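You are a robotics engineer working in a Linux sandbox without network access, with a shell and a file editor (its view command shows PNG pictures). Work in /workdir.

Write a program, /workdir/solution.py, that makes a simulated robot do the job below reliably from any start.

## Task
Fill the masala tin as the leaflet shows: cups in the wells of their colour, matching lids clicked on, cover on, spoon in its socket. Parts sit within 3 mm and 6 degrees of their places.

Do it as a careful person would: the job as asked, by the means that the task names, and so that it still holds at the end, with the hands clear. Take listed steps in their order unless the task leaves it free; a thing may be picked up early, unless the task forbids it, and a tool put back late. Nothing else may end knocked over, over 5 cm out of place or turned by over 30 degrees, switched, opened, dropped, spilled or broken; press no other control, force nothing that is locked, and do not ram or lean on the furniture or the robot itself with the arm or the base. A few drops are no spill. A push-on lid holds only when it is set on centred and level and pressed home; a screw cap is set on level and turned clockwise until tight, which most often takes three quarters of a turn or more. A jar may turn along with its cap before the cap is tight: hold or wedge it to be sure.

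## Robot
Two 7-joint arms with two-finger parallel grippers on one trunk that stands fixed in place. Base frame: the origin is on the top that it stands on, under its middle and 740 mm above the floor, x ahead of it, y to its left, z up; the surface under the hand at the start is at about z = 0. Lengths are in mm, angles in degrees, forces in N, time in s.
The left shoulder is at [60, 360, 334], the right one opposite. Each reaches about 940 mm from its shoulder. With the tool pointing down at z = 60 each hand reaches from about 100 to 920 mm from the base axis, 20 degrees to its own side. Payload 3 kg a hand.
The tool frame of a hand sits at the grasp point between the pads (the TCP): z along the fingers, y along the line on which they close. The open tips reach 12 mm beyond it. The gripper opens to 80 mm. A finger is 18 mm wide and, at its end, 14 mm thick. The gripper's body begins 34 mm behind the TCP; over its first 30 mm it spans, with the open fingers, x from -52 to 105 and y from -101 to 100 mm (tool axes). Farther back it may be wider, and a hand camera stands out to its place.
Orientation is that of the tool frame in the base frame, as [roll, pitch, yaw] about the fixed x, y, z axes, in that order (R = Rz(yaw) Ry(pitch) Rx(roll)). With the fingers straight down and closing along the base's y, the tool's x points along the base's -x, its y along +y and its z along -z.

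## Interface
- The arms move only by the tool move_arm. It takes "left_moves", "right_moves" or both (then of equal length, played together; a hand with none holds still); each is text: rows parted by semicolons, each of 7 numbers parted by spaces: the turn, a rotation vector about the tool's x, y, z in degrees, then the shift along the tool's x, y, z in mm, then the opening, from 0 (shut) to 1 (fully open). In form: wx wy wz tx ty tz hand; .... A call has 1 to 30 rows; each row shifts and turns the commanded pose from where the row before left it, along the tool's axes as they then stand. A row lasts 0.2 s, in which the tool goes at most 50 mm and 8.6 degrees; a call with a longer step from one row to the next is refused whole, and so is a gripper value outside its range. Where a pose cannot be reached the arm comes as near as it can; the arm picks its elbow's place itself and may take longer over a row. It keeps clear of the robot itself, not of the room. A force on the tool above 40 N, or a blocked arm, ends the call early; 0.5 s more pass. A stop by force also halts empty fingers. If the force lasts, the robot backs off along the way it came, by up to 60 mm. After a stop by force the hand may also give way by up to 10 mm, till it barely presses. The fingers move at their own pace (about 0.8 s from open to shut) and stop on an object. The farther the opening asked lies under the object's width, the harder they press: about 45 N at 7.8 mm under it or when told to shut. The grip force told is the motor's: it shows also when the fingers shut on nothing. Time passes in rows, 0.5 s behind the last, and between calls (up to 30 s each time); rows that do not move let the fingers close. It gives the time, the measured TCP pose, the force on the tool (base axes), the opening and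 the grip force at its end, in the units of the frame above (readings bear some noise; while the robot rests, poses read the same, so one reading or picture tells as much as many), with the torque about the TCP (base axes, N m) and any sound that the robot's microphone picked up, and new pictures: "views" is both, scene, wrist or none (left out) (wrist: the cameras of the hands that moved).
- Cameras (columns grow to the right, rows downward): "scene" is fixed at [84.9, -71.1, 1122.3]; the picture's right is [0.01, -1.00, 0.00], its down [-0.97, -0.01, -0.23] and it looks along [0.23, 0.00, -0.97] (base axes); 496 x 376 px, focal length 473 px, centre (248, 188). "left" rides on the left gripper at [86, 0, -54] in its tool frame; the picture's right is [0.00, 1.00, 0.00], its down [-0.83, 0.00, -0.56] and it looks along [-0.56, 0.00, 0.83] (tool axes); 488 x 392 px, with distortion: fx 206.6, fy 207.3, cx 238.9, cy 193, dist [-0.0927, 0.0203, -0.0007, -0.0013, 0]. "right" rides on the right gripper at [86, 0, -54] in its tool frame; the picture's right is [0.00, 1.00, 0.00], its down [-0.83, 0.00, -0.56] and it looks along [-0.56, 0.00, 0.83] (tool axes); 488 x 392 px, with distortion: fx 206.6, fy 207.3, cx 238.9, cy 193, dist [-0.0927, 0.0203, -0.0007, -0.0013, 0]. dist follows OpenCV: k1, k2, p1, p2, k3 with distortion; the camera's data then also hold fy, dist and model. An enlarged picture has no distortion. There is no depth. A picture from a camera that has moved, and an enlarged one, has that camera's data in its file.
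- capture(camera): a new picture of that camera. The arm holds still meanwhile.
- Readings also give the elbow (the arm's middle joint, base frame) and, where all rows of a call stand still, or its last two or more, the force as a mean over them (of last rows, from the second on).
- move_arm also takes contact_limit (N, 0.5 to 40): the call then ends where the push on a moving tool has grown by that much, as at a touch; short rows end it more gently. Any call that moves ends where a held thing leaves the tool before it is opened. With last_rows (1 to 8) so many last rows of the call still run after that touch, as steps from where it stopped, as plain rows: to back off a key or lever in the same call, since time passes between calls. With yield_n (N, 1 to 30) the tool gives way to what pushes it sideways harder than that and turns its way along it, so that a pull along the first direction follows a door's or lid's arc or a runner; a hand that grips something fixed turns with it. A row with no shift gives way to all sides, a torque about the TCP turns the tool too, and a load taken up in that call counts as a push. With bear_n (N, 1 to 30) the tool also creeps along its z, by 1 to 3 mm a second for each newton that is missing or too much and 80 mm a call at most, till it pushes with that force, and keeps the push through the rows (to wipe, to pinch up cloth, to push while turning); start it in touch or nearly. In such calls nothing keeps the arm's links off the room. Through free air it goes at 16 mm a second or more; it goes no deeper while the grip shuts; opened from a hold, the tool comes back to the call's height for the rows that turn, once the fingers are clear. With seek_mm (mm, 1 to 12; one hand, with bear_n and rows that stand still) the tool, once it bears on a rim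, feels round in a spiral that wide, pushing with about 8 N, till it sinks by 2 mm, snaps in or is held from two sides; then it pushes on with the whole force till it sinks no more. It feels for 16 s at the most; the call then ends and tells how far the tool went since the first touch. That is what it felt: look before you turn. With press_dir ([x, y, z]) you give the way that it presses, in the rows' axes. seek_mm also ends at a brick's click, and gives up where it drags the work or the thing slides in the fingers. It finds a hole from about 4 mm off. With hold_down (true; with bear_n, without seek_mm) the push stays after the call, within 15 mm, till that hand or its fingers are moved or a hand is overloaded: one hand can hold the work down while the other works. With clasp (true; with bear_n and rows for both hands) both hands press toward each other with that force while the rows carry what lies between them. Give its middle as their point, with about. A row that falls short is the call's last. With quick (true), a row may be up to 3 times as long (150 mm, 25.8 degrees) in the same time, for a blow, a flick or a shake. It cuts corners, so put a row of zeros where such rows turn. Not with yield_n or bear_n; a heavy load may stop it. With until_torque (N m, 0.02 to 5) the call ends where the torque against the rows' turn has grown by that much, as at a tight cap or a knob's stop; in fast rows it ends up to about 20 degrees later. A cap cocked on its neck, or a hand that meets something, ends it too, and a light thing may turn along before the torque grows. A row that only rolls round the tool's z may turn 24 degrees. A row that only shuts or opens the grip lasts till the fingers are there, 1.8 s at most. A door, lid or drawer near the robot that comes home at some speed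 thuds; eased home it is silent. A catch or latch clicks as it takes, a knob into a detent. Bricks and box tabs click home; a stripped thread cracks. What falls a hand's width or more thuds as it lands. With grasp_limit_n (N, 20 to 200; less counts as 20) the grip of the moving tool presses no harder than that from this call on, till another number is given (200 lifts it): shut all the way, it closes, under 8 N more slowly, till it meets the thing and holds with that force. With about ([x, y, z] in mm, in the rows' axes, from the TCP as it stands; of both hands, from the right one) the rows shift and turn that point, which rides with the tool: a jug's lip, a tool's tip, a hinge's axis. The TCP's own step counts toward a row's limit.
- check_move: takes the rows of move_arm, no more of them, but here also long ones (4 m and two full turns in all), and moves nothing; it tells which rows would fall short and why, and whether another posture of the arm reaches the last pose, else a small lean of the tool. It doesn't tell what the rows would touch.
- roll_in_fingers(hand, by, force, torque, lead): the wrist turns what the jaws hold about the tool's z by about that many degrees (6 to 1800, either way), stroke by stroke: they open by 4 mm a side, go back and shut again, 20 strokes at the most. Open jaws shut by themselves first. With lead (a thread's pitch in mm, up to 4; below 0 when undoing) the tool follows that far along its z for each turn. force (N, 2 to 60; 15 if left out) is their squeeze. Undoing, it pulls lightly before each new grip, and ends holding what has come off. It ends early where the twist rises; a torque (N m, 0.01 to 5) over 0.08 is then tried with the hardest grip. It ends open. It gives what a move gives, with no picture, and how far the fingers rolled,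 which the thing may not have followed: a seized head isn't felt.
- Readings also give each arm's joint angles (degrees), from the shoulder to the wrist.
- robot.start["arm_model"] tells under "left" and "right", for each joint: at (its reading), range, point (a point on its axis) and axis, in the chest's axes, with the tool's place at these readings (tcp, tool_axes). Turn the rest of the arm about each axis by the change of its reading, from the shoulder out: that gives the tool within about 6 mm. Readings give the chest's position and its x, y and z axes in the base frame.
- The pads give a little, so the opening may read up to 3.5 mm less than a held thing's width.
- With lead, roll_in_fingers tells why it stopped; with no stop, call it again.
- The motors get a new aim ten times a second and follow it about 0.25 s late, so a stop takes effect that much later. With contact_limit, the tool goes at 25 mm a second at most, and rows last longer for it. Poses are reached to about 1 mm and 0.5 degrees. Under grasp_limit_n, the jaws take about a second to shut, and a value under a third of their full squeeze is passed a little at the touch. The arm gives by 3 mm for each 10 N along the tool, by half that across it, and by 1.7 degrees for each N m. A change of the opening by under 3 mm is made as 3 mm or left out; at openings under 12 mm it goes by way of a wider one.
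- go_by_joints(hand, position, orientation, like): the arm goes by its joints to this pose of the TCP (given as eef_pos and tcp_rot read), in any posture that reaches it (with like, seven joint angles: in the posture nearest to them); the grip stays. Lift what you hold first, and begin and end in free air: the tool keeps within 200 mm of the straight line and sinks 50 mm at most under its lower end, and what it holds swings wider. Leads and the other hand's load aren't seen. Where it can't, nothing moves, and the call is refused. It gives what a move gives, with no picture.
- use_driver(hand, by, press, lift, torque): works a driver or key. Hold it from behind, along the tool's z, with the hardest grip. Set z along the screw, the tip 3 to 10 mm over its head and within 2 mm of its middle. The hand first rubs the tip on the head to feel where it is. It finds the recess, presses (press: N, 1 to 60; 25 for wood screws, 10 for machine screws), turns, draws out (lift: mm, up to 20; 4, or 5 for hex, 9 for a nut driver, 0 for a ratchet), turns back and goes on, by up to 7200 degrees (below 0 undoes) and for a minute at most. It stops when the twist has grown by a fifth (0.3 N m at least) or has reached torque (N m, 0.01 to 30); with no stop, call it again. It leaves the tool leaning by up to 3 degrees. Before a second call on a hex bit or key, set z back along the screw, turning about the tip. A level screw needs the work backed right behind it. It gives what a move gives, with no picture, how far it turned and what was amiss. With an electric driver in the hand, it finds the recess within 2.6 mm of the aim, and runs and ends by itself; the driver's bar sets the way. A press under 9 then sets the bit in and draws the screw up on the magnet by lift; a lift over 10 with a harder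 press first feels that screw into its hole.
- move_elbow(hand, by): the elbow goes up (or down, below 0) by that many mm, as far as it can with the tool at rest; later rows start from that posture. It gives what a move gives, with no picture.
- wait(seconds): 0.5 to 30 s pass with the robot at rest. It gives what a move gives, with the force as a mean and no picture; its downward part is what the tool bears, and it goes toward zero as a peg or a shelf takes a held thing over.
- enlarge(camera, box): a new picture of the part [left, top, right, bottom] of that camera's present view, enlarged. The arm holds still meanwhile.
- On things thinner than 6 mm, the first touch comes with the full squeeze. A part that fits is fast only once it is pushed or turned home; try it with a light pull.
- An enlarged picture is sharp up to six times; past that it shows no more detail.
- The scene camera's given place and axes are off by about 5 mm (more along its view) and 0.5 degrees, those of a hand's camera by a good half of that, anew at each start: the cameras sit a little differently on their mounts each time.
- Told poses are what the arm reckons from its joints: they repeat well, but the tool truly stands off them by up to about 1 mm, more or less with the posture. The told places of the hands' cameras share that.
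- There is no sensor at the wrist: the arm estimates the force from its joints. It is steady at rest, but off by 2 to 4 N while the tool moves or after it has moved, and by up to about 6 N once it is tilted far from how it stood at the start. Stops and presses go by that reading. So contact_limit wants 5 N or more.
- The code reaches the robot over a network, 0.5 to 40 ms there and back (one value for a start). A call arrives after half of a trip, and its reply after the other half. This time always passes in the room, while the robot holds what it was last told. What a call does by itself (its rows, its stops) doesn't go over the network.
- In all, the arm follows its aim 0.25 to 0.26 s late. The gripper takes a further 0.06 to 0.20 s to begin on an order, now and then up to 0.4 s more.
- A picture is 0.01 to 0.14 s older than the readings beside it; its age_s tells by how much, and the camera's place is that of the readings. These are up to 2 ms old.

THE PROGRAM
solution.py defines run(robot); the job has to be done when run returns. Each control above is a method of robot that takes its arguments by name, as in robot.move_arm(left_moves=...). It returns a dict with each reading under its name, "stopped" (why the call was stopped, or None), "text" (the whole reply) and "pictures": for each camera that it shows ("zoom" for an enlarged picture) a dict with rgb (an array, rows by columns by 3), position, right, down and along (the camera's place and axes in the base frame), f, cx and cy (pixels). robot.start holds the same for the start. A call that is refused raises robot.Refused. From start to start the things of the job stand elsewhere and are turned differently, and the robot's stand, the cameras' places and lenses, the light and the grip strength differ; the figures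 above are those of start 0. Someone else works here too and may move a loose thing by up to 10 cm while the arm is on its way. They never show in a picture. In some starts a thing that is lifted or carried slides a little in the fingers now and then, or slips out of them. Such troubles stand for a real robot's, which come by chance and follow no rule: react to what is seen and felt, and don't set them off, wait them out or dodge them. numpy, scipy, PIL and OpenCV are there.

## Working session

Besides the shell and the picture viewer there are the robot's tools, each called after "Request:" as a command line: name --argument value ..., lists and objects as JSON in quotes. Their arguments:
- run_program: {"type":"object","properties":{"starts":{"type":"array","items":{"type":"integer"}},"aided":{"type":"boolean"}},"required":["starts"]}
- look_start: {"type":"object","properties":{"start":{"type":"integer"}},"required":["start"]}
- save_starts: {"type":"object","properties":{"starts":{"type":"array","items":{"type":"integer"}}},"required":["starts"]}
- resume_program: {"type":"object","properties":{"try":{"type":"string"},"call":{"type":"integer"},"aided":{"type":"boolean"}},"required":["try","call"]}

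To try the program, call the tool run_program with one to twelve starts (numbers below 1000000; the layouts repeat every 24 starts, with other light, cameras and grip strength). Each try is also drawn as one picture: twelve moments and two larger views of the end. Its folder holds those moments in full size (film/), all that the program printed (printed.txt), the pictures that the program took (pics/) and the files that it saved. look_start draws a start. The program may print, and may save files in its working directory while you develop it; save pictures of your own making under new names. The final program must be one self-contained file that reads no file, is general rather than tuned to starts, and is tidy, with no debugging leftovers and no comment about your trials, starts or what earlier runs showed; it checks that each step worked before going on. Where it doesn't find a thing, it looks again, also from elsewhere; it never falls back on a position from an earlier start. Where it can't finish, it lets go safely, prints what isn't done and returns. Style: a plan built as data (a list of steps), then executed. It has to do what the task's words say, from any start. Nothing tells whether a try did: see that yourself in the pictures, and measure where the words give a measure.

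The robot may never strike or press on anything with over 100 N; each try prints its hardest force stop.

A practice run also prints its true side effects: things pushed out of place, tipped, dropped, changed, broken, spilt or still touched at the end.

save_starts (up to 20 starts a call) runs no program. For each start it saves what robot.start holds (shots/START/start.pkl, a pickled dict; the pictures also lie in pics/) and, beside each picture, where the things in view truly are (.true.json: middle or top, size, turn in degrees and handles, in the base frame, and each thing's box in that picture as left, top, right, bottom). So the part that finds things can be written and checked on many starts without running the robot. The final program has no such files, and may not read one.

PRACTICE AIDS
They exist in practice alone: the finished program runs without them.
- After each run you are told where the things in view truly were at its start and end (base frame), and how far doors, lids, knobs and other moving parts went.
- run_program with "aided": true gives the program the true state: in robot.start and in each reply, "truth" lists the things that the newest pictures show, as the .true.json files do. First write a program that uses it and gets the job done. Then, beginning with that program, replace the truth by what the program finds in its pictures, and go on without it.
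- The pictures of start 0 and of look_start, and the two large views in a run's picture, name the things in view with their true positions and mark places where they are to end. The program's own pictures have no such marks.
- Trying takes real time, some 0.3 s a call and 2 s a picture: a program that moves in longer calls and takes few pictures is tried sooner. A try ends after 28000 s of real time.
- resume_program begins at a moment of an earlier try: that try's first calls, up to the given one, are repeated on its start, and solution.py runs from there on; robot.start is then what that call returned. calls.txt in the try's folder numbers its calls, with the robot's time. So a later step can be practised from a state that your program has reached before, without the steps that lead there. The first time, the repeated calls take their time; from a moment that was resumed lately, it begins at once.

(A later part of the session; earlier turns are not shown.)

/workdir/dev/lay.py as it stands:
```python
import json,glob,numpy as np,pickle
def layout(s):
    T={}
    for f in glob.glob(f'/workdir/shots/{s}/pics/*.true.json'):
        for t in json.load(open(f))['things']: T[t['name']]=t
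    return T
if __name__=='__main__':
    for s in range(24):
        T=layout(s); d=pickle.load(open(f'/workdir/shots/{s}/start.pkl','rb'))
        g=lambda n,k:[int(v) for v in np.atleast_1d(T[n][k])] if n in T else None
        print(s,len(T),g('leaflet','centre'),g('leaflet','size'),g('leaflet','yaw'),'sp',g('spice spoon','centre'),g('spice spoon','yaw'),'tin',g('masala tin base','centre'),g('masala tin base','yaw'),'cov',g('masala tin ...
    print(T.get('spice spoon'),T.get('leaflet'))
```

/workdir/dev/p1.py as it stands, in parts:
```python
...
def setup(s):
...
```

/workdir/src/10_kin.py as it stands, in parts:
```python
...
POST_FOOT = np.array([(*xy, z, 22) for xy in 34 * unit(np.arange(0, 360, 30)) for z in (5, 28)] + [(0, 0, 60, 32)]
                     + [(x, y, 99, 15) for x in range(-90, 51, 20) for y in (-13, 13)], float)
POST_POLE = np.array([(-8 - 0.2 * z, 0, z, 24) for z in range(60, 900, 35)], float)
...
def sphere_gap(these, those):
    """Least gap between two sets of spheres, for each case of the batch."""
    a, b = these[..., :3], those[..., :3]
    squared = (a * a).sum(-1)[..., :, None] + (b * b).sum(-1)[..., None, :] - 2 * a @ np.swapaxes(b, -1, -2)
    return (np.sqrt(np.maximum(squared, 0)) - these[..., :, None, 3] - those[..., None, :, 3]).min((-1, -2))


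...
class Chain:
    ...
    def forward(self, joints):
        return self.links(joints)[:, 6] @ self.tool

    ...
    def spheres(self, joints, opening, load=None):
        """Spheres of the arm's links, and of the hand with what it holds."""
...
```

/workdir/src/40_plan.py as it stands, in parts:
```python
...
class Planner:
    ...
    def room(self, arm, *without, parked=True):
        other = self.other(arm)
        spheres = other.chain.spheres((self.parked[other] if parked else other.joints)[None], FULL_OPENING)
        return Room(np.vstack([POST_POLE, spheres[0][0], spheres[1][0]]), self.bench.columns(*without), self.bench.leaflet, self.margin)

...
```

View /workdir/v/a.png

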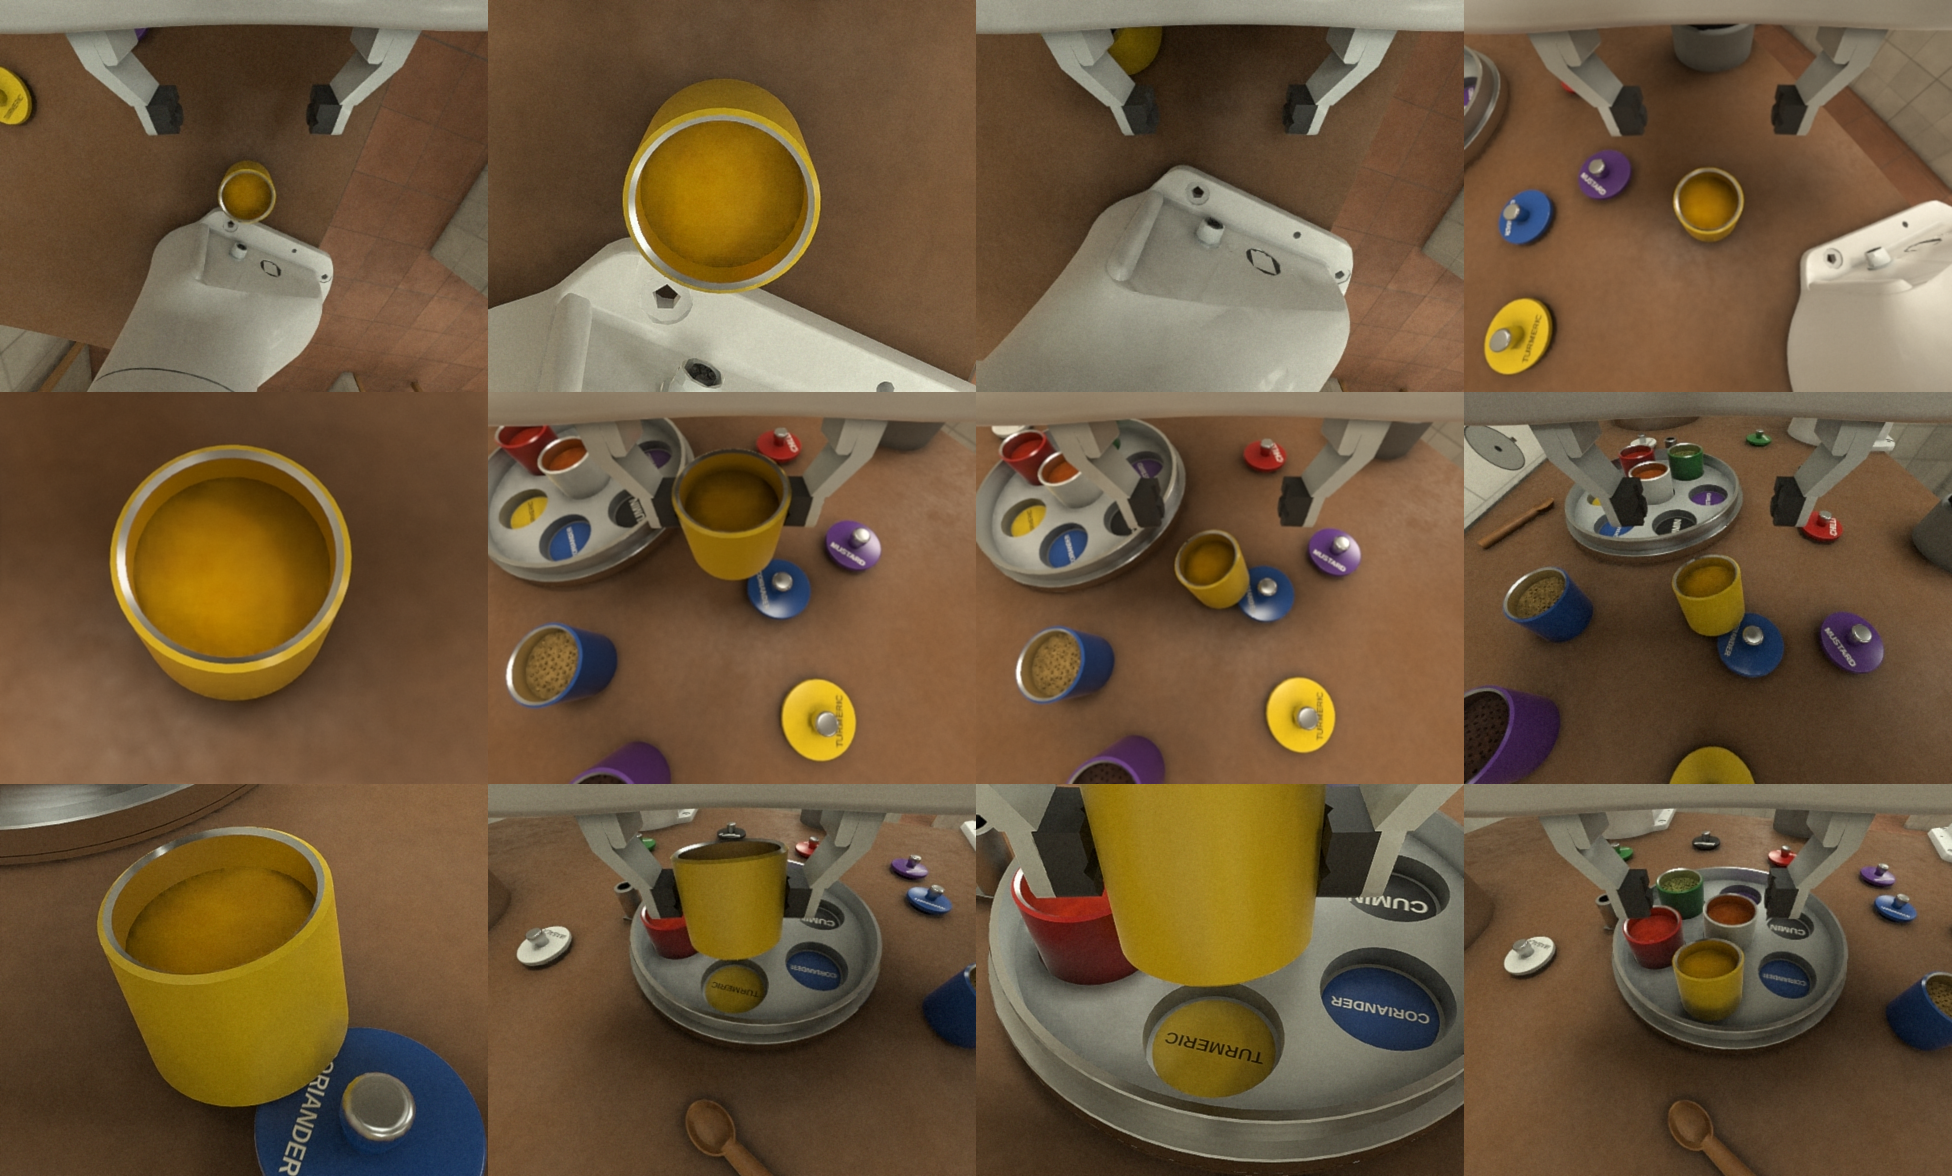

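```bash
cd /workdir/dev; cat > p2.py <<'E'
from p1 import *
import re
for run,s in (('014_start18',18),('014_start20',20),('014_start5',5)):
  arms,b,P=setup(s); seen=set()
  for l in open(f'../runs/{run}/calls.txt'):
    if 'go_by_joints' in l:
        m=re.search(r'like\W+([-\d., e]+)\]',l)
        if not m: print(l[:300]); break
        q=np.array([eval(m[1])]); a=arms['right' in l[:80]]; c=a.chain; p=c.forward(q)[0,:3,3]
        arm,hand=c.spheres(q,36); limbs=arm[:,c.part!='base']; room=P.room(a)
        g=[sphere_gap(limbs,POST_POLE)[0],sphere_gap(hand,POST_POLE)[0],sphere_gap(limbs,POST_FOOT)[0],sphere_gap(hand,POST_FOOT)[0],sphere_gap(limbs,room.robot[len(POST_POLE):])[0],sphere_gap(hand,room.robot[len(POST_POLE):])[0]]
        if min(g)<70 and tuple(p.round()) not in seen: seen.add(tuple(p.round())); print(run,l.split()[0],a.side,p,q[0],np.array(g))
E
python3 p2.py; grep go_by ../runs/014_start18/calls.txt | tail -1
```

```text
3 5.5 s go_by_joints

3 4.7 s go_by_joints

3 5.5 s go_by_joints

358 514.0 s go_by_joints
```

```bash
cd /workdir && ls -la . src dev runs && wc -l src/* && cat src/00_head.py src/10_kin.py
```

```text
.:
total 84
drwxr-xr-x  9 agent agent  4096 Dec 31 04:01 .
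drwxr-xr-x 22 root  root   4096 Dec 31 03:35 ..
drwxr-xr-x  2 agent agent  4096 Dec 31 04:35 dev
drwxr-xr-x  2 agent agent  4096 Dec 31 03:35 pics
drwxr-xr-x 19 agent agent  4096 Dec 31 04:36 runs
drwxr-xr-x 26 agent agent  4096 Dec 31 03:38 shots
-rw-r--r--  1 agent agent 45988 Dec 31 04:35 solution.py
drwxr-xr-x  2 agent agent  4096 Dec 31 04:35 src
drwxr-xr-x  3 agent agent  4096 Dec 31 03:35 start0
drwxr-xr-x  2 agent agent  4096 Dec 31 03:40 v

dev:
total 120
drwxr-xr-x 2 agent agent 4096 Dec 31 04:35 .
drwxr-xr-x 9 agent agent 4096 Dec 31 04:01 ..
-rw-r--r-- 1 agent agent 5943 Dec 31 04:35 aid.py
-rw-r--r-- 1 agent agent 1550 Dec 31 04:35 c1.py
-rw-r--r-- 1 agent agent  297 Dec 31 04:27 ds.py
-rw-r--r-- 1 agent agent 1019 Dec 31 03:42 e1.py
-rw-r--r-- 1 agent agent 1768 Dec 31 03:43 e2.py
-rw-r--r-- 1 agent agent 2564 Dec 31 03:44 e3.py
-rw-r--r-- 1 agent agent 1944 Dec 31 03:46 e4.py
-rw-r--r-- 1 agent agent 3282 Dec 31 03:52 e5.py
-rw-r--r-- 1 agent agent 2736 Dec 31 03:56 e6.py
-rw-r--r-- 1 agent agent 2335 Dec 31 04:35 e7.py
-rw-r--r-- 1 agent agent  252 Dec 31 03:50 g1.pkl
-rw-r--r-- 1 agent agent 3015 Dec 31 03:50 g1.py
-rw-r--r-- 1 agent agent 3190 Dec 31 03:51 g2.py
-rw-r--r-- 1 agent agent 2122 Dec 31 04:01 k1.py
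-rw-r--r-- 1 agent agent  778 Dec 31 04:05 lay.py
-rw-r--r-- 1 agent agent  926 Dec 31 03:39 m2.py
-rw-r--r-- 1 agent agent  653 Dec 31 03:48 m3.py
-rwxr-xr-x 1 agent agent  133 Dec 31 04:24 mk.sh
-rw-r--r-- 1 agent agent  747 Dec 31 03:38 mont.py
-rw-r--r-- 1 agent agent  350 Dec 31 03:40 mp.py
-rw-r--r-- 1 agent agent 1912 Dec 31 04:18 p1.py
-rw-r--r-- 1 agent agent  828 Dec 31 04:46 p2.py
-rw-r--r-- 1 agent agent 1364 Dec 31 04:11 p3.py
-rw-r--r-- 1 agent agent 1300 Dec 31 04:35 vb.py
-rw-r--r-- 1 agent agent 1836 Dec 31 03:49 vlib.py
-rw-r--r-- 1 agent agent 4321 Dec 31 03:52 xlib.py

runs:
total 76
drwxr-xr-x 19 agent agent 4096 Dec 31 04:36 .
drwxr-xr-x  9 agent agent 4096 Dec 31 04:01 ..
drwxr-xr-x  3 agent agent 4096 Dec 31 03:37 002_start1
drwxr-xr-x  4 agent agent 4096 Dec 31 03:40 004_start19
drwxr-xr-x  4 agent agent 4096 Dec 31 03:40 004_start21
drwxr-xr-x  4 agent agent 4096 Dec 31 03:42 005_start20
drwxr-xr-x  4 agent agent 4096 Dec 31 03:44 006_start13
drwxr-xr-x  4 agent agent 4096 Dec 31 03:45 007_start13
drwxr-xr-x  4 agent agent 4096 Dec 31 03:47 008_start13
drwxr-xr-x  4 agent agent 4096 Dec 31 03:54 009_start16
drwxr-xr-x  4 agent agent 4096 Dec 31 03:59 010_start18
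drwxr-xr-x  3 agent agent 4096 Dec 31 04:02 011_start0
drwxr-xr-x  4 agent agent 4096 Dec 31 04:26 012_start18
drwxr-xr-x  4 agent agent 4096 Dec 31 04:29 013_start18
drwxr-xr-x  4 agent agent 4096 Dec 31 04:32 013_start22
drwxr-xr-x  4 agent agent 4096 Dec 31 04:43 014_start18
drwxr-xr-x  4 agent agent 4096 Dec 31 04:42 014_start20
drwxr-xr-x  4 agent agent 4096 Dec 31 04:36 014_start22
drwxr-xr-x  4 agent agent 4096 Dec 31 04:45 014_start5

src:
total 60
drwxr-xr-x 2 agent agent  4096 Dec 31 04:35 .
drwxr-xr-x 9 agent agent  4096 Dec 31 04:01 ..
-rw-r--r-- 1 agent agent  3233 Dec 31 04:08 00_head.py
-rw-r--r-- 1 agent agent 12268 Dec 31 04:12 10_kin.py
-rw-r--r-- 1 agent agent  5157 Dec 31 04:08 20_bench.py
-rw-r--r-- 1 agent agent  5767 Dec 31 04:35 30_arm.py
-rw-r--r-- 1 agent agent 11285 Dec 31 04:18 40_plan.py
-rw-r--r-- 1 agent agent  7608 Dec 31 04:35 50_view.py
   84 src/00_head.py
  217 src/10_kin.py
  123 src/20_bench.py
  114 src/30_arm.py
  188 src/40_plan.py
  144 src/50_view.py
  870 total
"""Fill the masala tin as its leaflet shows: cups, lids, cover, spoon.

The job is the list PLAN at the end of this file.  Each step finds its part with
the hand cameras, plans a clear way for one arm, moves the part and then checks
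the result; a step that failed is tried again from what the cameras show then.

Lengths are in mm, angles in degrees.  A pose is (x, y, z, heading, pitch): the
heading is the way the hand's camera looks, and a positive pitch leans the hand
away from its camera's side, so that the camera rises.
"""
from dataclasses import dataclass, field
from itertools import product

import cv2
import numpy as np
from scipy.ndimage import maximum_filter
from scipy.optimize import least_squares, linear_sum_assignment
from scipy.spatial.transform import Rotation

# ------------------------------------------------------------------ the parts

CUP_RADIUS, CUP_BORE, CUP_HEIGHT = 24.5, 22.5, 42.0
LID_RADIUS, LID_TOP, LID_KNOB, LID_HEIGHT = 25.0, 10.0, 7.0, 24.0
LID_SEAT = 40.0                      # underside of a lid that is home on a cup in the tin
TIN_RADIUS, TIN_LEDGE = 114.0, 16.0
RIM_RADIUS, RIM_BORE, RIM_TOP = 108.0, 105.0, 30.0
WELL_RING, WELL_RADIUS, WELL_TOP, WELL_FLOOR, LABEL_RADIUS = 69.0, 25.5, 14.0, 4.0, 23.2
SOCKET_ARM, SOCKET_RADIUS, SOCKET_BORE, SOCKET_TOP, SOCKET_FLOOR = 132.0, 10.5, 6.75, 36.0, 4.0
COVER_RADIUS, COVER_WINDOW, COVER_TOP, COVER_KNOB, COVER_HEIGHT = 112.5, 96.0, 62.0, 15.0, 86.0
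SPOON_LENGTH, HANDLE_RADIUS, BOWL_LENGTH, BOWL_WIDTH = 105.0, 6.0, 31.0, 23.0
LEAFLET_LEAN, LEAFLET_HEIGHT = 0.58, 270.0      # it recedes by LEAN for each mm of height

SPICES = ("masala", "fennel", "chilli", "turmeric", "coriander", "cumin", "mustard")
WELLS = {"chilli": 30, "turmeric": 90, "coriander": 150, "cumin": 210, "mustard": 270, "fennel": 330}   # from the socket

SIDES = ("left", "right")
FULL_OPENING, LOOSE = 80.0, 9.0      # the fingers let go by opening LOOSE wider than a thing


class Trouble(Exception):
    """A step went otherwise than planned; it may be tried again."""


def unit(angle):
    """Level unit vector(s) at this bearing."""
    angle = np.radians(angle)
    return np.stack([np.cos(angle), np.sin(angle)], -1)


def bearing(vector):
    return np.degrees(np.arctan2(vector[..., 1], vector[..., 0]))


def wrap(angle):
    return (np.asarray(angle) + 180.0) % 360.0 - 180.0


def length(vector):
    return np.linalg.norm(vector, axis=-1)


def at_height(xy, z):
    xy = np.asarray(xy, float)
    return np.concatenate([xy, np.broadcast_to(z, xy.shape[:-1])[..., None]], -1)


def ring(radius, z, count):
    """Points round a level circle about the origin."""
    return at_height(radius * unit(np.arange(count) * 360.0 / count), z)


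def raised(pose, height):
    return pose + np.multiply.outer(height, [0, 0, 1, 0, 0])


def tool_axes(pose):
    """Rotation matrices (the tool's axes as columns) of poses."""
    heading, pitch = np.radians(pose[..., 3]), np.radians(pose[..., 4])
    ch, sh, cp, sp = np.cos(heading), np.sin(heading), np.cos(pitch), np.sin(pitch)
    return np.stack([np.stack([-ch * cp, -sh * cp, sp], -1),
                     np.stack([-sh, ch, 0 * ch], -1),
                     np.stack([-ch * sp, -sh * sp, -cp], -1)], -1)


# ------------------------------------------------------ arm model and clearance

BODY_MARGIN, THING_MARGIN, JOINT_MARGIN = 22.0, 2.0, 3.0
AMPLE = 25.0                         # more slack than this is no better

# Spheres (x, y, z, radius) that wrap the gripper's body and camera, in tool axes.
PALM = np.array([(0, y, -52, 19) for y in np.linspace(-85, 85, 9)]
                + [(0, y, -78, 25) for y in np.linspace(-77, 77, 5)]
                + [(0, y, -117, 24) for y in (-72, 78)]
                + [(-37, 0, -60, 22), (52, 0, -73, 11), (88, 0, -55, 21)], float)
# The post between the arms: its foot and bracket, then its leaning pole.
POST_FOOT = np.array([(*xy, z, 22) for xy in 34 * unit(np.arange(0, 360, 30)) for z in (5, 28)] + [(0, 0, 60, 32)]
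                     + [(x, y, 99, 15) for x in range(-90, 51, 20) for y in (-13, 13)], float)
POST_POLE = np.array([(-8 - 0.2 * z, 0, z, 24) for z in range(60, 900, 35)], float)
# Styles of posture, as joint angles for a hand straight ahead: elbow up or swivelled, then elbow out or wrist turned in.
PLAIN_STYLES = [(-swivel, 10, swivel, 125, 0, 45, 0) for swivel in (0, -35, 35)]
ODD_STYLES = [np.array(style) * (side, 1, side, 1, side, 1, side) for side in (1, -1)
              for style in ((-60, 75, 65, 160, -80, 100, 60), (-50, 60, 50, 110, -80, 40, 0), (-20, 20, 0, 155, 135, -8, -135))]


def hand_spheres(opening):
    fingers = [(x, side * (opening / 2 + y), z, radius) for side in (-1, 1)
               for x, y, z, radius in ((-3, 7, 5, 7), (3, 7, 5, 7), (0, 9, -7, 10), (0, 15, -24, 13))]
    return np.vstack([PALM, fingers])


def sphere_gap(these, those):
    """Least gap between two sets of spheres, for each case of the batch."""
    a, b = these[..., :3], those[..., :3]
    squared = (a * a).sum(-1)[..., :, None] + (b * b).sum(-1)[..., None, :] - 2 * a @ np.swapaxes(b, -1, -2)
    return (np.sqrt(np.maximum(squared, 0)) - these[..., :, None, 3] - those[..., None, :, 3]).min((-1, -2))


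@dataclass
class Leaflet:
    """The standing leaflet, by the middle of its foot edge, that edge's bearing and half its width."""
    foot: np.ndarray
    along: float
    half: float

    def gap(self, spheres):
        offset = spheres[..., :2] - self.foot
        z = spheres[..., 2]
        before = (LEAFLET_LEAN * z - offset @ unit(self.along - 90)) / np.hypot(1, LEAFLET_LEAN)
        beside = np.abs(offset @ unit(self.along)) - self.half
        apart = np.stack([before, beside, z - LEAFLET_HEIGHT], -1)
        return length(np.maximum(apart, 0)) + np.minimum(apart.max(-1), 0) - spheres[..., 3]


@dataclass
class Room:
    """What a moving arm has to keep clear of."""
    robot: np.ndarray                # spheres of the other arm and the pole
    columns: np.ndarray              # upright tubes on the table: x, y, bore, radius, top
    leaflet: Leaflet
    margin: float = BODY_MARGIN      # to keep from the robot itself

    def gap(self, spheres):
        """Least gap from the spheres to the things in the room, for each case of the batch."""
        gaps = [self.leaflet.gap(spheres).min(-1), sphere_gap(spheres, POST_FOOT)]
        if len(self.columns):
            x, y, bore, radius, top = self.columns.T
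            away = np.hypot(spheres[..., 0, None] - x, spheres[..., 1, None] - y)
            beside = np.maximum(np.maximum(away - radius, bore - away), 0)
            above = np.maximum(spheres[..., 2, None] - top, 0)
            gaps.append((np.hypot(beside, above) - spheres[..., 3, None]).min((-1, -2)))
        return np.min(gaps, 0)


class Chain:
    """One arm's kinematics and shape, for batches of joint angles."""

    def __init__(self, model, chest):
        self.at, self.limits = np.array(model["at"]), np.array(model["range"])
        self.points = np.array(model["point"]) + chest
        self.axes = np.array(model["axis"])
        self.axes /= length(self.axes)[:, None]
        self.cross = np.cross(np.eye(3), self.axes[:, None])
        self.tool = np.eye(4)
        self.tool[:3, :3] = Rotation.from_matrix(np.array(model["tool_axes"]).T).as_matrix()
        self.tool[:3, 3] = np.array(model["tcp"]) + chest
        self.base = self.points[0, :2]
        self.sense = np.sign(self.axes[0, 2])

        shoulder, _, upper, elbow, wrist, _, flange = self.points
        up = -self.tool[:3, 2]
        fore = self.axes[4] * np.sign(self.axes[4] @ (elbow - wrist))
        parts = {
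            "base": [(-1, at_height(self.base, z), r) for z, r in ((30, 82), (85, 81), (140, 75), (200, 70), (260, 72))]
                    + [(-1, at_height(self.base + (x, y), 5), 52) for x in (-105, -50) for y in (-45, 45)]
                    + [(0, shoulder + s * self.axes[1], 68) for s in (-58, 0, 58)],
            "upper": [(2, shoulder + t * (upper - shoulder), 62) for t in (0.3, 0.55, 0.8)],
            "elbow": [(3, elbow + s * self.axes[3], 64) for s in (-50, 50)] + [(4, wrist + d * fore, 60) for d in (310, 240)],
            "wrist": [(4, wrist + d * fore + s * self.axes[5], r) for d, s, r in ((160, 60, 42), (80, 75, 38), (0, 70, 50))]
                     + [(5, wrist, 55)] + [(5, flange + d * up, 46) for d in (160, 100, 40)],
        }
        flat = [(name, *sphere) for name, spheres in parts.items() for sphere in spheres]
        self.part = np.array([name for name, *_ in flat])
        self.link = np.array([link for _, link, _, _ in flat])
        self.centres = np.array([np.r_[centre, 1] for _, _, centre, _ in flat])
        self.radii = np.array([radius for *_, radius in flat], float)

    def links(self, joints):
        """Each link's displacement from the model's posture, then the fixed base's."""
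        angle = np.radians(joints - self.at)[..., None, None]
        turn = np.eye(3) + np.sin(angle) * self.cross + (1 - np.cos(angle)) * (self.cross @ self.cross)
        moves = np.tile(np.eye(4), (len(joints), 8, 1, 1))
        moves[:, :7, :3, :3] = turn
        moves[:, :7, :3, 3] = self.points - (turn @ self.points[..., None])[..., 0]
        for i in range(1, 7):
            moves[:, i] = moves[:, i - 1] @ moves[:, i]
        return moves

    def forward(self, joints):
        return self.links(joints)[:, 6] @ self.tool

    def solve(self, joints, poses, rounds):
        """Least joint motion toward the poses; also tells where they were reached."""
        wanted = tool_axes(poses)
        for i in range(rounds + 1):
            moves = self.links(joints)[:, :7]
            tool = moves[:, 6] @ self.tool
            shift = (poses[:, :3] - tool[:, :3, 3]) / 300
            turn = np.cross(tool[:, :3, :3], wanted, axis=1).sum(-1) / 2
            error = np.hstack([shift, turn])
            if i == rounds or np.abs(error).max() < 1e-3:
                break
            axes = (moves[..., :3, :3] @ self.axes[..., None])[..., 0]
            points = (moves[..., :3, :3] @ self.points[..., None])[..., 0] + moves[..., :3, 3]
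            rates = np.concatenate([np.cross(axes, tool[:, None, :3, 3] - points) / 300, axes], -1)
            weights = np.linalg.solve(np.swapaxes(rates, 1, 2) @ rates + 1e-3 * np.eye(6), error[..., None])
            step = np.degrees(rates @ weights)[..., 0]
            step *= np.minimum(1, 25 / (np.abs(step).max(1, keepdims=True) + 1e-9))
            joints = np.clip(joints + step, *self.limits.T)
        facing = (tool[:, :3, :3] * wanted).sum((1, 2)) > 2
        return joints, facing & (length(error) < 0.012)

    def postures(self, poses, styles):
        """Postures in these styles that reach the poses, and which pose each is for."""
        which = np.repeat(np.arange(len(poses)), len(styles))
        swing, middle = bearing(poses[which, :2] - self.base), self.limits[6].mean()
        seeds = np.tile(np.array(styles, float), (len(poses), 1))
        seeds[:, 0] += self.sense * swing
        seeds[:, 6] = wrap(seeds[:, 6] + self.sense * (swing - poses[which, 3]) - middle) + middle
        joints, reached = self.solve(np.clip(seeds, *self.limits.T), poses[which], 25)
        return joints[reached], which[reached]

    def spheres(self, joints, opening, load=None):
        """Spheres of the arm's links, and of the hand with what it holds."""
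        moves = self.links(joints)
        arm = (moves[:, self.link] @ self.centres[..., None])[..., 0]
        arm[..., 3] = self.radii
        local = hand_spheres(opening)
        local = np.broadcast_to(local, (len(joints), *local.shape))
        if load is not None:
            local = np.concatenate([local, np.broadcast_to(load, (len(joints), *load.shape[-2:]))], 1)
        tool = moves[:, 6] @ self.tool
        centres = local[..., :3] @ np.swapaxes(tool[:, :3, :3], 1, 2) + tool[:, None, :3, 3]
        return arm, np.concatenate([centres, local[..., 3:]], -1)

    def slack(self, joints, room, opening, load=None):
        """How much room these postures leave, in mm or the like; below zero they won't do."""
        arm, hand = self.spheres(joints, opening, load)
        own, bare = arm[:, np.isin(self.part, ("base", "upper"))], hand[:, :len(hand_spheres(opening))]
        outer = np.concatenate([arm[:, self.part == "wrist"], bare], 1)
        limbs = arm[:, self.part != "base"]
        palm = hand[:, :len(PALM)]
        body = np.minimum(sphere_gap(outer, own), sphere_gap(np.concatenate([limbs, bare], 1), room.robot))
        body = np.minimum(body, sphere_gap(palm, arm[:, self.part == "elbow"]))
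        things = np.minimum(room.gap(hand), room.gap(limbs) - 15)
        things = np.minimum(things, (palm[..., 2] - palm[..., 3]).min(1))
        things = np.minimum(things, (limbs[..., 2] - limbs[..., 3]).min(1) - 15)
        if load is not None:
            held = hand[:, bare.shape[1]:]
            things = np.minimum(things, np.minimum(sphere_gap(held, own), sphere_gap(held, room.robot)) + 8)
        ends = np.minimum(joints - self.limits[:, 0], self.limits[:, 1] - joints).min(1)
        ends = np.minimum(ends, joints[:, 3] - 35)
        return np.min([body - room.margin, 2.5 * (things - THING_MARGIN), 2.5 * (ends - JOINT_MARGIN)], 0).clip(None, AMPLE)

    def sweep(self, joints, ways, room, opening, load=None):
        """Follow a batch of ways (rows of poses) from these postures: the last postures and the least slack."""
        joints = np.array(np.broadcast_to(joints, (len(ways), 7)))
        least = np.full(len(ways), AMPLE)
        if load is not None:
            load = np.broadcast_to(load, (len(ways), *load.shape[-2:]))
        for leg in range(1, ways.shape[1]):
            start, change = ways[:, leg - 1], ways[:, leg] - ways[:, leg - 1]
            steps = int(max(length(change[:, :3]).max() / 30, length(change[:, 3:]).max() / 12)) + 1
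            for share in np.arange(1, steps + 1) / steps:
                live = np.flatnonzero(least > -AMPLE)
                if len(live):
                    joints[live], reached = self.solve(joints[live], (start + share * change)[live], 4)
                    slack = self.slack(joints[live], room, opening, None if load is None else load[live])
                    least[live] = np.minimum(least[live], np.where(reached, slack, -np.inf))
        return joints, least

    def swing(self, starts, ends, room, opening):
        """Least slack of moves by the joints; the tool has to stay near the straight line and not sink."""
        starts, ends = np.broadcast_arrays(np.atleast_2d(starts), np.atleast_2d(ends))
        shares = np.linspace(0, 1, int(np.abs(ends - starts).max() / 7) + 3)
        first, last = self.forward(starts)[:, :3, 3], self.forward(ends)[:, :3, 3]
        line = last - first
        least = np.full(len(starts), AMPLE)
        for share in shares[1:]:
            live = np.flatnonzero(least > -AMPLE)
            if not len(live):
                break
            joints = (starts + share * (ends - starts))[live]
            tool = self.forward(joints)[:, :3, 3]
            offset = tool - first[live]
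            along = np.clip((offset * line[live]).sum(1) / (length(line[live]) ** 2 + 1e-9), 0, 1)
            stray = length(offset - along[:, None] * line[live])
            sunk = np.minimum(first, last)[live, 2] - tool[:, 2]
            least[live] = np.min([least[live], self.slack(joints, room, opening), 170 - stray, 40 - sunk], 0)
        return least
```

```bash
cd /workdir && cat src/20_bench.py src/30_arm.py
```

```text
# ------------------------------------------------------------ what lies where

@dataclass(frozen=True)
class Kind:
    """How a kind of thing stands in the way, and how it is handled."""
    columns: tuple                   # upright tubes: distance along its heading, bore, radius, top
    grip: tuple = ()                 # where the TCP takes it, in its own axes
    width: float = 0.0               # what the fingers read on it
    opening: float = 0.0             # the opening that goes round it
    heights: tuple = ()              # heights to carry it at, the lowest first


KINDS = {
    "tin": Kind(((0, RIM_BORE, TIN_RADIUS, RIM_TOP), (0, 0, RIM_BORE, WELL_TOP), (SOCKET_ARM, 0, SOCKET_RADIUS, SOCKET_TOP))),
    "cup": Kind(((0, 0, CUP_RADIUS, CUP_HEIGHT),), (0, 0, 32), 49.1, 64, (58, 78, 104)),
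    "lid": Kind(((0, 0, LID_RADIUS, LID_TOP), (0, 0, LID_KNOB, LID_HEIGHT)), (0, 0, 24), 13.2, 36, (76, 104)),
    "cover": Kind(((0, 0, COVER_RADIUS, COVER_TOP), (0, 0, COVER_KNOB, COVER_HEIGHT)), (0, 0, 77), 28.8, 56, (78, 110)),
    "spoon": Kind(tuple((a, 0, 8, 6) for a in range(5, 75, 13)) + ((90, 0, 16, 8),), (57, 0, 8), 11.5, 36, (70, 110)),
}


def thing_axes(place):
    """A thing's place is given like a pose, with its z axis up at no pitch."""
    return tool_axes(place) * (-1, 1, -1)


@dataclass(eq=False)
class Thing:
    kind: str
    spice: str = ""
    place: np.ndarray = None         # middle of its underside (the spoon's: end of its handle); None if not known
    home: bool = False               # it sits where it belongs, and moves with the tin

    @property
    def name(self):
        return f"{self.spice} {self.kind}".strip()

    def columns(self):
        x, y, z, heading, pitch = self.place
        if pitch < -45:
            return [(x, y, 0, BOWL_WIDTH / 2, z + SPOON_LENGTH)]
        return [(*((x, y) + along * unit(heading)), bore, radius, z + top)
                for along, bore, radius, top in KINDS[self.kind].columns]

    def spheres(self):
        """Spheres round its outline, in its own axes."""
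        if self.kind == "spoon":
            return np.array([(along, 0, 0, radius) for along, _, radius, _ in KINDS["spoon"].columns], float)
        _, _, radius, top = KINDS[self.kind].columns[0]
        centres = np.vstack([ring(radius - 6, z, 8 + int(radius / 4)) for z in {6, max(6, top - 6)}])
        return np.column_stack([centres, np.full(len(centres), 7.0)])


@dataclass
class Hold:
    """Where the hand is on a thing: the TCP in the thing's axes, and the hand's turn and lean against it."""
    offset: np.ndarray
    turn: float = 0.0
    lean: float = 0.0

    @classmethod
    def between(cls, place, pose):
        return cls((pose[:3] - place[:3]) @ thing_axes(place), *(pose[3:] - place[3:]))

    def hand(self, places):
        """The hand's poses that bring the thing to these places."""
        return np.concatenate([places[..., :3] + thing_axes(places) @ self.offset,
                               places[..., 3:] + (self.turn, self.lean)], -1)

    def place(self, pose):
        """The thing's place with the hand at this pose."""
        place = pose - (0, 0, 0, self.turn, self.lean)
        place[:3] -= thing_axes(place) @ self.offset
        return place

    def load(self, thing):
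        """The thing's spheres in tool axes."""
        spheres = thing.spheres()
        spheres[:, :3] = (spheres[:, :3] - self.offset) @ tool_axes(np.array([0, 0, 0, self.turn, self.lean]))
        return spheres


def turned(place, headings):
    """The place at each of these headings."""
    places = np.tile(np.asarray(place, float), (len(headings), 1))
    places[:, 3] = headings
    return places


class Bench:
    """All that is known of the table."""

    def __init__(self):
        things = [Thing(kind) for kind in ("tin", "cover", "spoon")]
        things += [Thing(kind, spice) for kind in ("cup", "lid") for spice in SPICES]
        self.things = {thing.name: thing for thing in things}
        self.tin = self.things["tin"]
        self.wells = dict(WELLS)
        self.leaflet = Leaflet(np.array([570.0, 0.0]), 90.0, 2000.0)    # until it is seen: all across the far side

    def known(self, *without):
        return [thing for thing in self.things.values() if thing.place is not None and thing not in without]

    def columns(self, *without):
        return np.array([column for thing in self.known(*without) for column in thing.columns()]).reshape(-1, 5)

    def home(self, thing):
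        """The place where the thing belongs."""
        centre, heading = self.tin.place[:2], self.tin.place[3]
        if thing.kind == "spoon":
            return np.r_[centre + SOCKET_ARM * unit(heading), SOCKET_FLOOR, heading, -90]
        if thing.spice in self.wells:
            heading += self.wells[thing.spice]
            centre = centre + WELL_RING * unit(heading)
        return np.r_[centre, {"cup": WELL_FLOOR, "lid": LID_SEAT, "cover": TIN_LEDGE}[thing.kind], heading, 0]

    def set_tin(self, place):
        self.tin.place = place
        for thing in self.things.values():
            if thing.home:
                thing.place = self.home(thing)


# -------------------------------------------------------------------- one arm

ROW_SHIFT, ROW_TURN, MOST_ROWS = 45.0, 7.5, 30
GIVE = 0.4                           # mm that the arm gives for each N


class Arm:
    """An arm's readings, the pose that it was last told, and its moves."""

    def __init__(self, robot, side):
        self.robot, self.side = robot, side
        self.chain = Chain(robot.start["arm_model"][side], np.array(robot.start["chest position"]))
        self.mount = np.zeros(3)     # how its camera truly sits against its told place
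        self.opening = FULL_OPENING
        self.held = self.hold = None
        self.pose = np.zeros(5)
        self.read(robot.start)
        self.take_stock()

    def read(self, reply):
        self.joints = np.array(reply[f"{self.side}_joint angles"])
        self.width = reply[f"{self.side}_gripper_width"]
        self.force = np.array(reply[f"{self.side}_contact_force"])
        self.axes = Rotation.from_euler("xyz", reply[f"{self.side}_tcp_rot"], degrees=True).as_matrix()
        heading = self.pose[3] + wrap(bearing(self.axes[:2, 1]) - 90 - self.pose[3])
        pitch = np.degrees(np.arctan2(self.axes[2, 0], -self.axes[2, 2]))
        self.measured = np.r_[reply[f"{self.side}_eef_pos"], heading, pitch]

    def take_stock(self):
        """After a stop the next rows begin where the arm stands."""
        self.pose, self.told_axes = self.measured.copy(), self.axes

    def call(self, control, **arguments):
        try:
            reply = getattr(self.robot, control)(**arguments)
        except self.robot.Refused as refusal:
            raise Trouble(f"the {self.side} arm refused: {refusal}") from refusal
        if f"{self.side}_eef_pos" in reply:
            self.read(reply)
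        return reply

    def rows(self, way, shift, turn):
        """Rows from the told pose through the poses of the way, with the pose after each."""
        poses = [self.pose]
        for goal in way:
            change = goal - poses[-1]
            count = int(max(length(change[:3]) / shift, np.abs(change[3:]).sum() / turn)) + 1
            poses += list(poses[-1] + np.outer(np.arange(1, count + 1) / count, change))
        poses = np.array(poses)
        axes = tool_axes(poses)
        axes[0] = self.told_axes
        turns = Rotation.from_matrix(np.swapaxes(axes[:-1], 1, 2) @ axes[1:]).as_rotvec(degrees=True)
        shifts = np.einsum("ni,nij->nj", np.diff(poses[:, :3], axis=0), axes[:-1])
        rows = np.column_stack([turns, shifts, np.full(len(turns), self.opening / FULL_OPENING)])
        return [" ".join(f"{value:.3f}" for value in row) for row in rows], poses[1:]

    def in_reach(self, way):
        rows, _ = self.rows(way, 400, 60)
        return "every row is in reach" in self.call("check_move", **{f"{self.side}_moves": ";".join(rows)})["text"]

    def slide(self, *way, shift=ROW_SHIFT, touch=None):
        """Go straight through these poses. With touch (N) it ends at a contact, and tells whether it did."""
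        rows, poses = self.rows(way, shift, ROW_TURN)
        options = {} if touch is None else {"contact_limit": touch}
        for first in range(0, len(rows), MOST_ROWS):
            start, self.pose = self.pose, poses[first:first + MOST_ROWS][-1]
            self.told_axes = tool_axes(self.pose)
            reply = self.call("move_arm", **{f"{self.side}_moves": ";".join(rows[first:first + MOST_ROWS])}, **options)
            held_up = reply["stopped"] or (length(self.measured - self.pose) > 5 and "out of reach")
            if "on the row's line" in reply["text"]:
                leg = self.pose - start
                self.pose = start + leg * ((self.measured - start)[:3] @ leg[:3]) / (leg[:3] @ leg[:3])
            elif held_up:
                self.take_stock()
            self.check_grip()
            if reply["stopped"] and touch is not None:
                return True
            if held_up:
                raise Trouble(f"the {self.side} arm was held up: {held_up}")
        return False

    def swing(self, joints):
        """Go to this posture by the joints."""
        tool = self.chain.forward(joints[None])[0]
        reply = self.call("go_by_joints", hand=self.side, position=tool[:3, 3].tolist(), like=joints.tolist(),
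                          orientation=Rotation.from_matrix(tool[:3, :3]).as_euler("xyz", degrees=True).tolist())
        self.take_stock()
        if reply["stopped"] or length(self.measured[:3] - tool[:3, 3]) > 6:
            raise Trouble(f"the {self.side} arm was held up: {reply['stopped'] or 'out of reach'}")

    def fingers(self, opening):
        if opening != self.opening:
            self.opening = opening
            self.call("move_arm", **{f"{self.side}_moves": f"0 0 0 0 0 0 {opening / FULL_OPENING:.3f}"})

    def check_grip(self):
        if self.held and abs(self.width - KINDS[self.held.kind].width) > 5:
            raise Trouble(f"the {self.held.name} slipped")

    def press(self, force, seek=None):
        """Push straight down, feeling round for the seat if seek (mm) is given, and ease off; tells of a click."""
        moves, down = f"{self.side}_moves", -self.told_axes[2]
        rest = f"0 0 0 0 0 0 {self.opening / FULL_OPENING:.3f}"
        options = {moves: ";".join([rest] * 10)} if seek is None else {moves: f"{rest};{rest}", "seek_mm": seek}
        text = self.call("move_arm", bear_n=force, press_dir=down.tolist(), **options)["text"]
        for _ in range(4):
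            if self.force[2] > 6:
                x, y, z = -down * self.force[2] * GIVE
                self.call("move_arm", **{moves: f"0 0 0 {x:.2f} {y:.2f} {z:.2f} {self.opening / FULL_OPENING:.3f}"})
        self.take_stock()
        self.check_grip()
        return "heard: snap" in text
```

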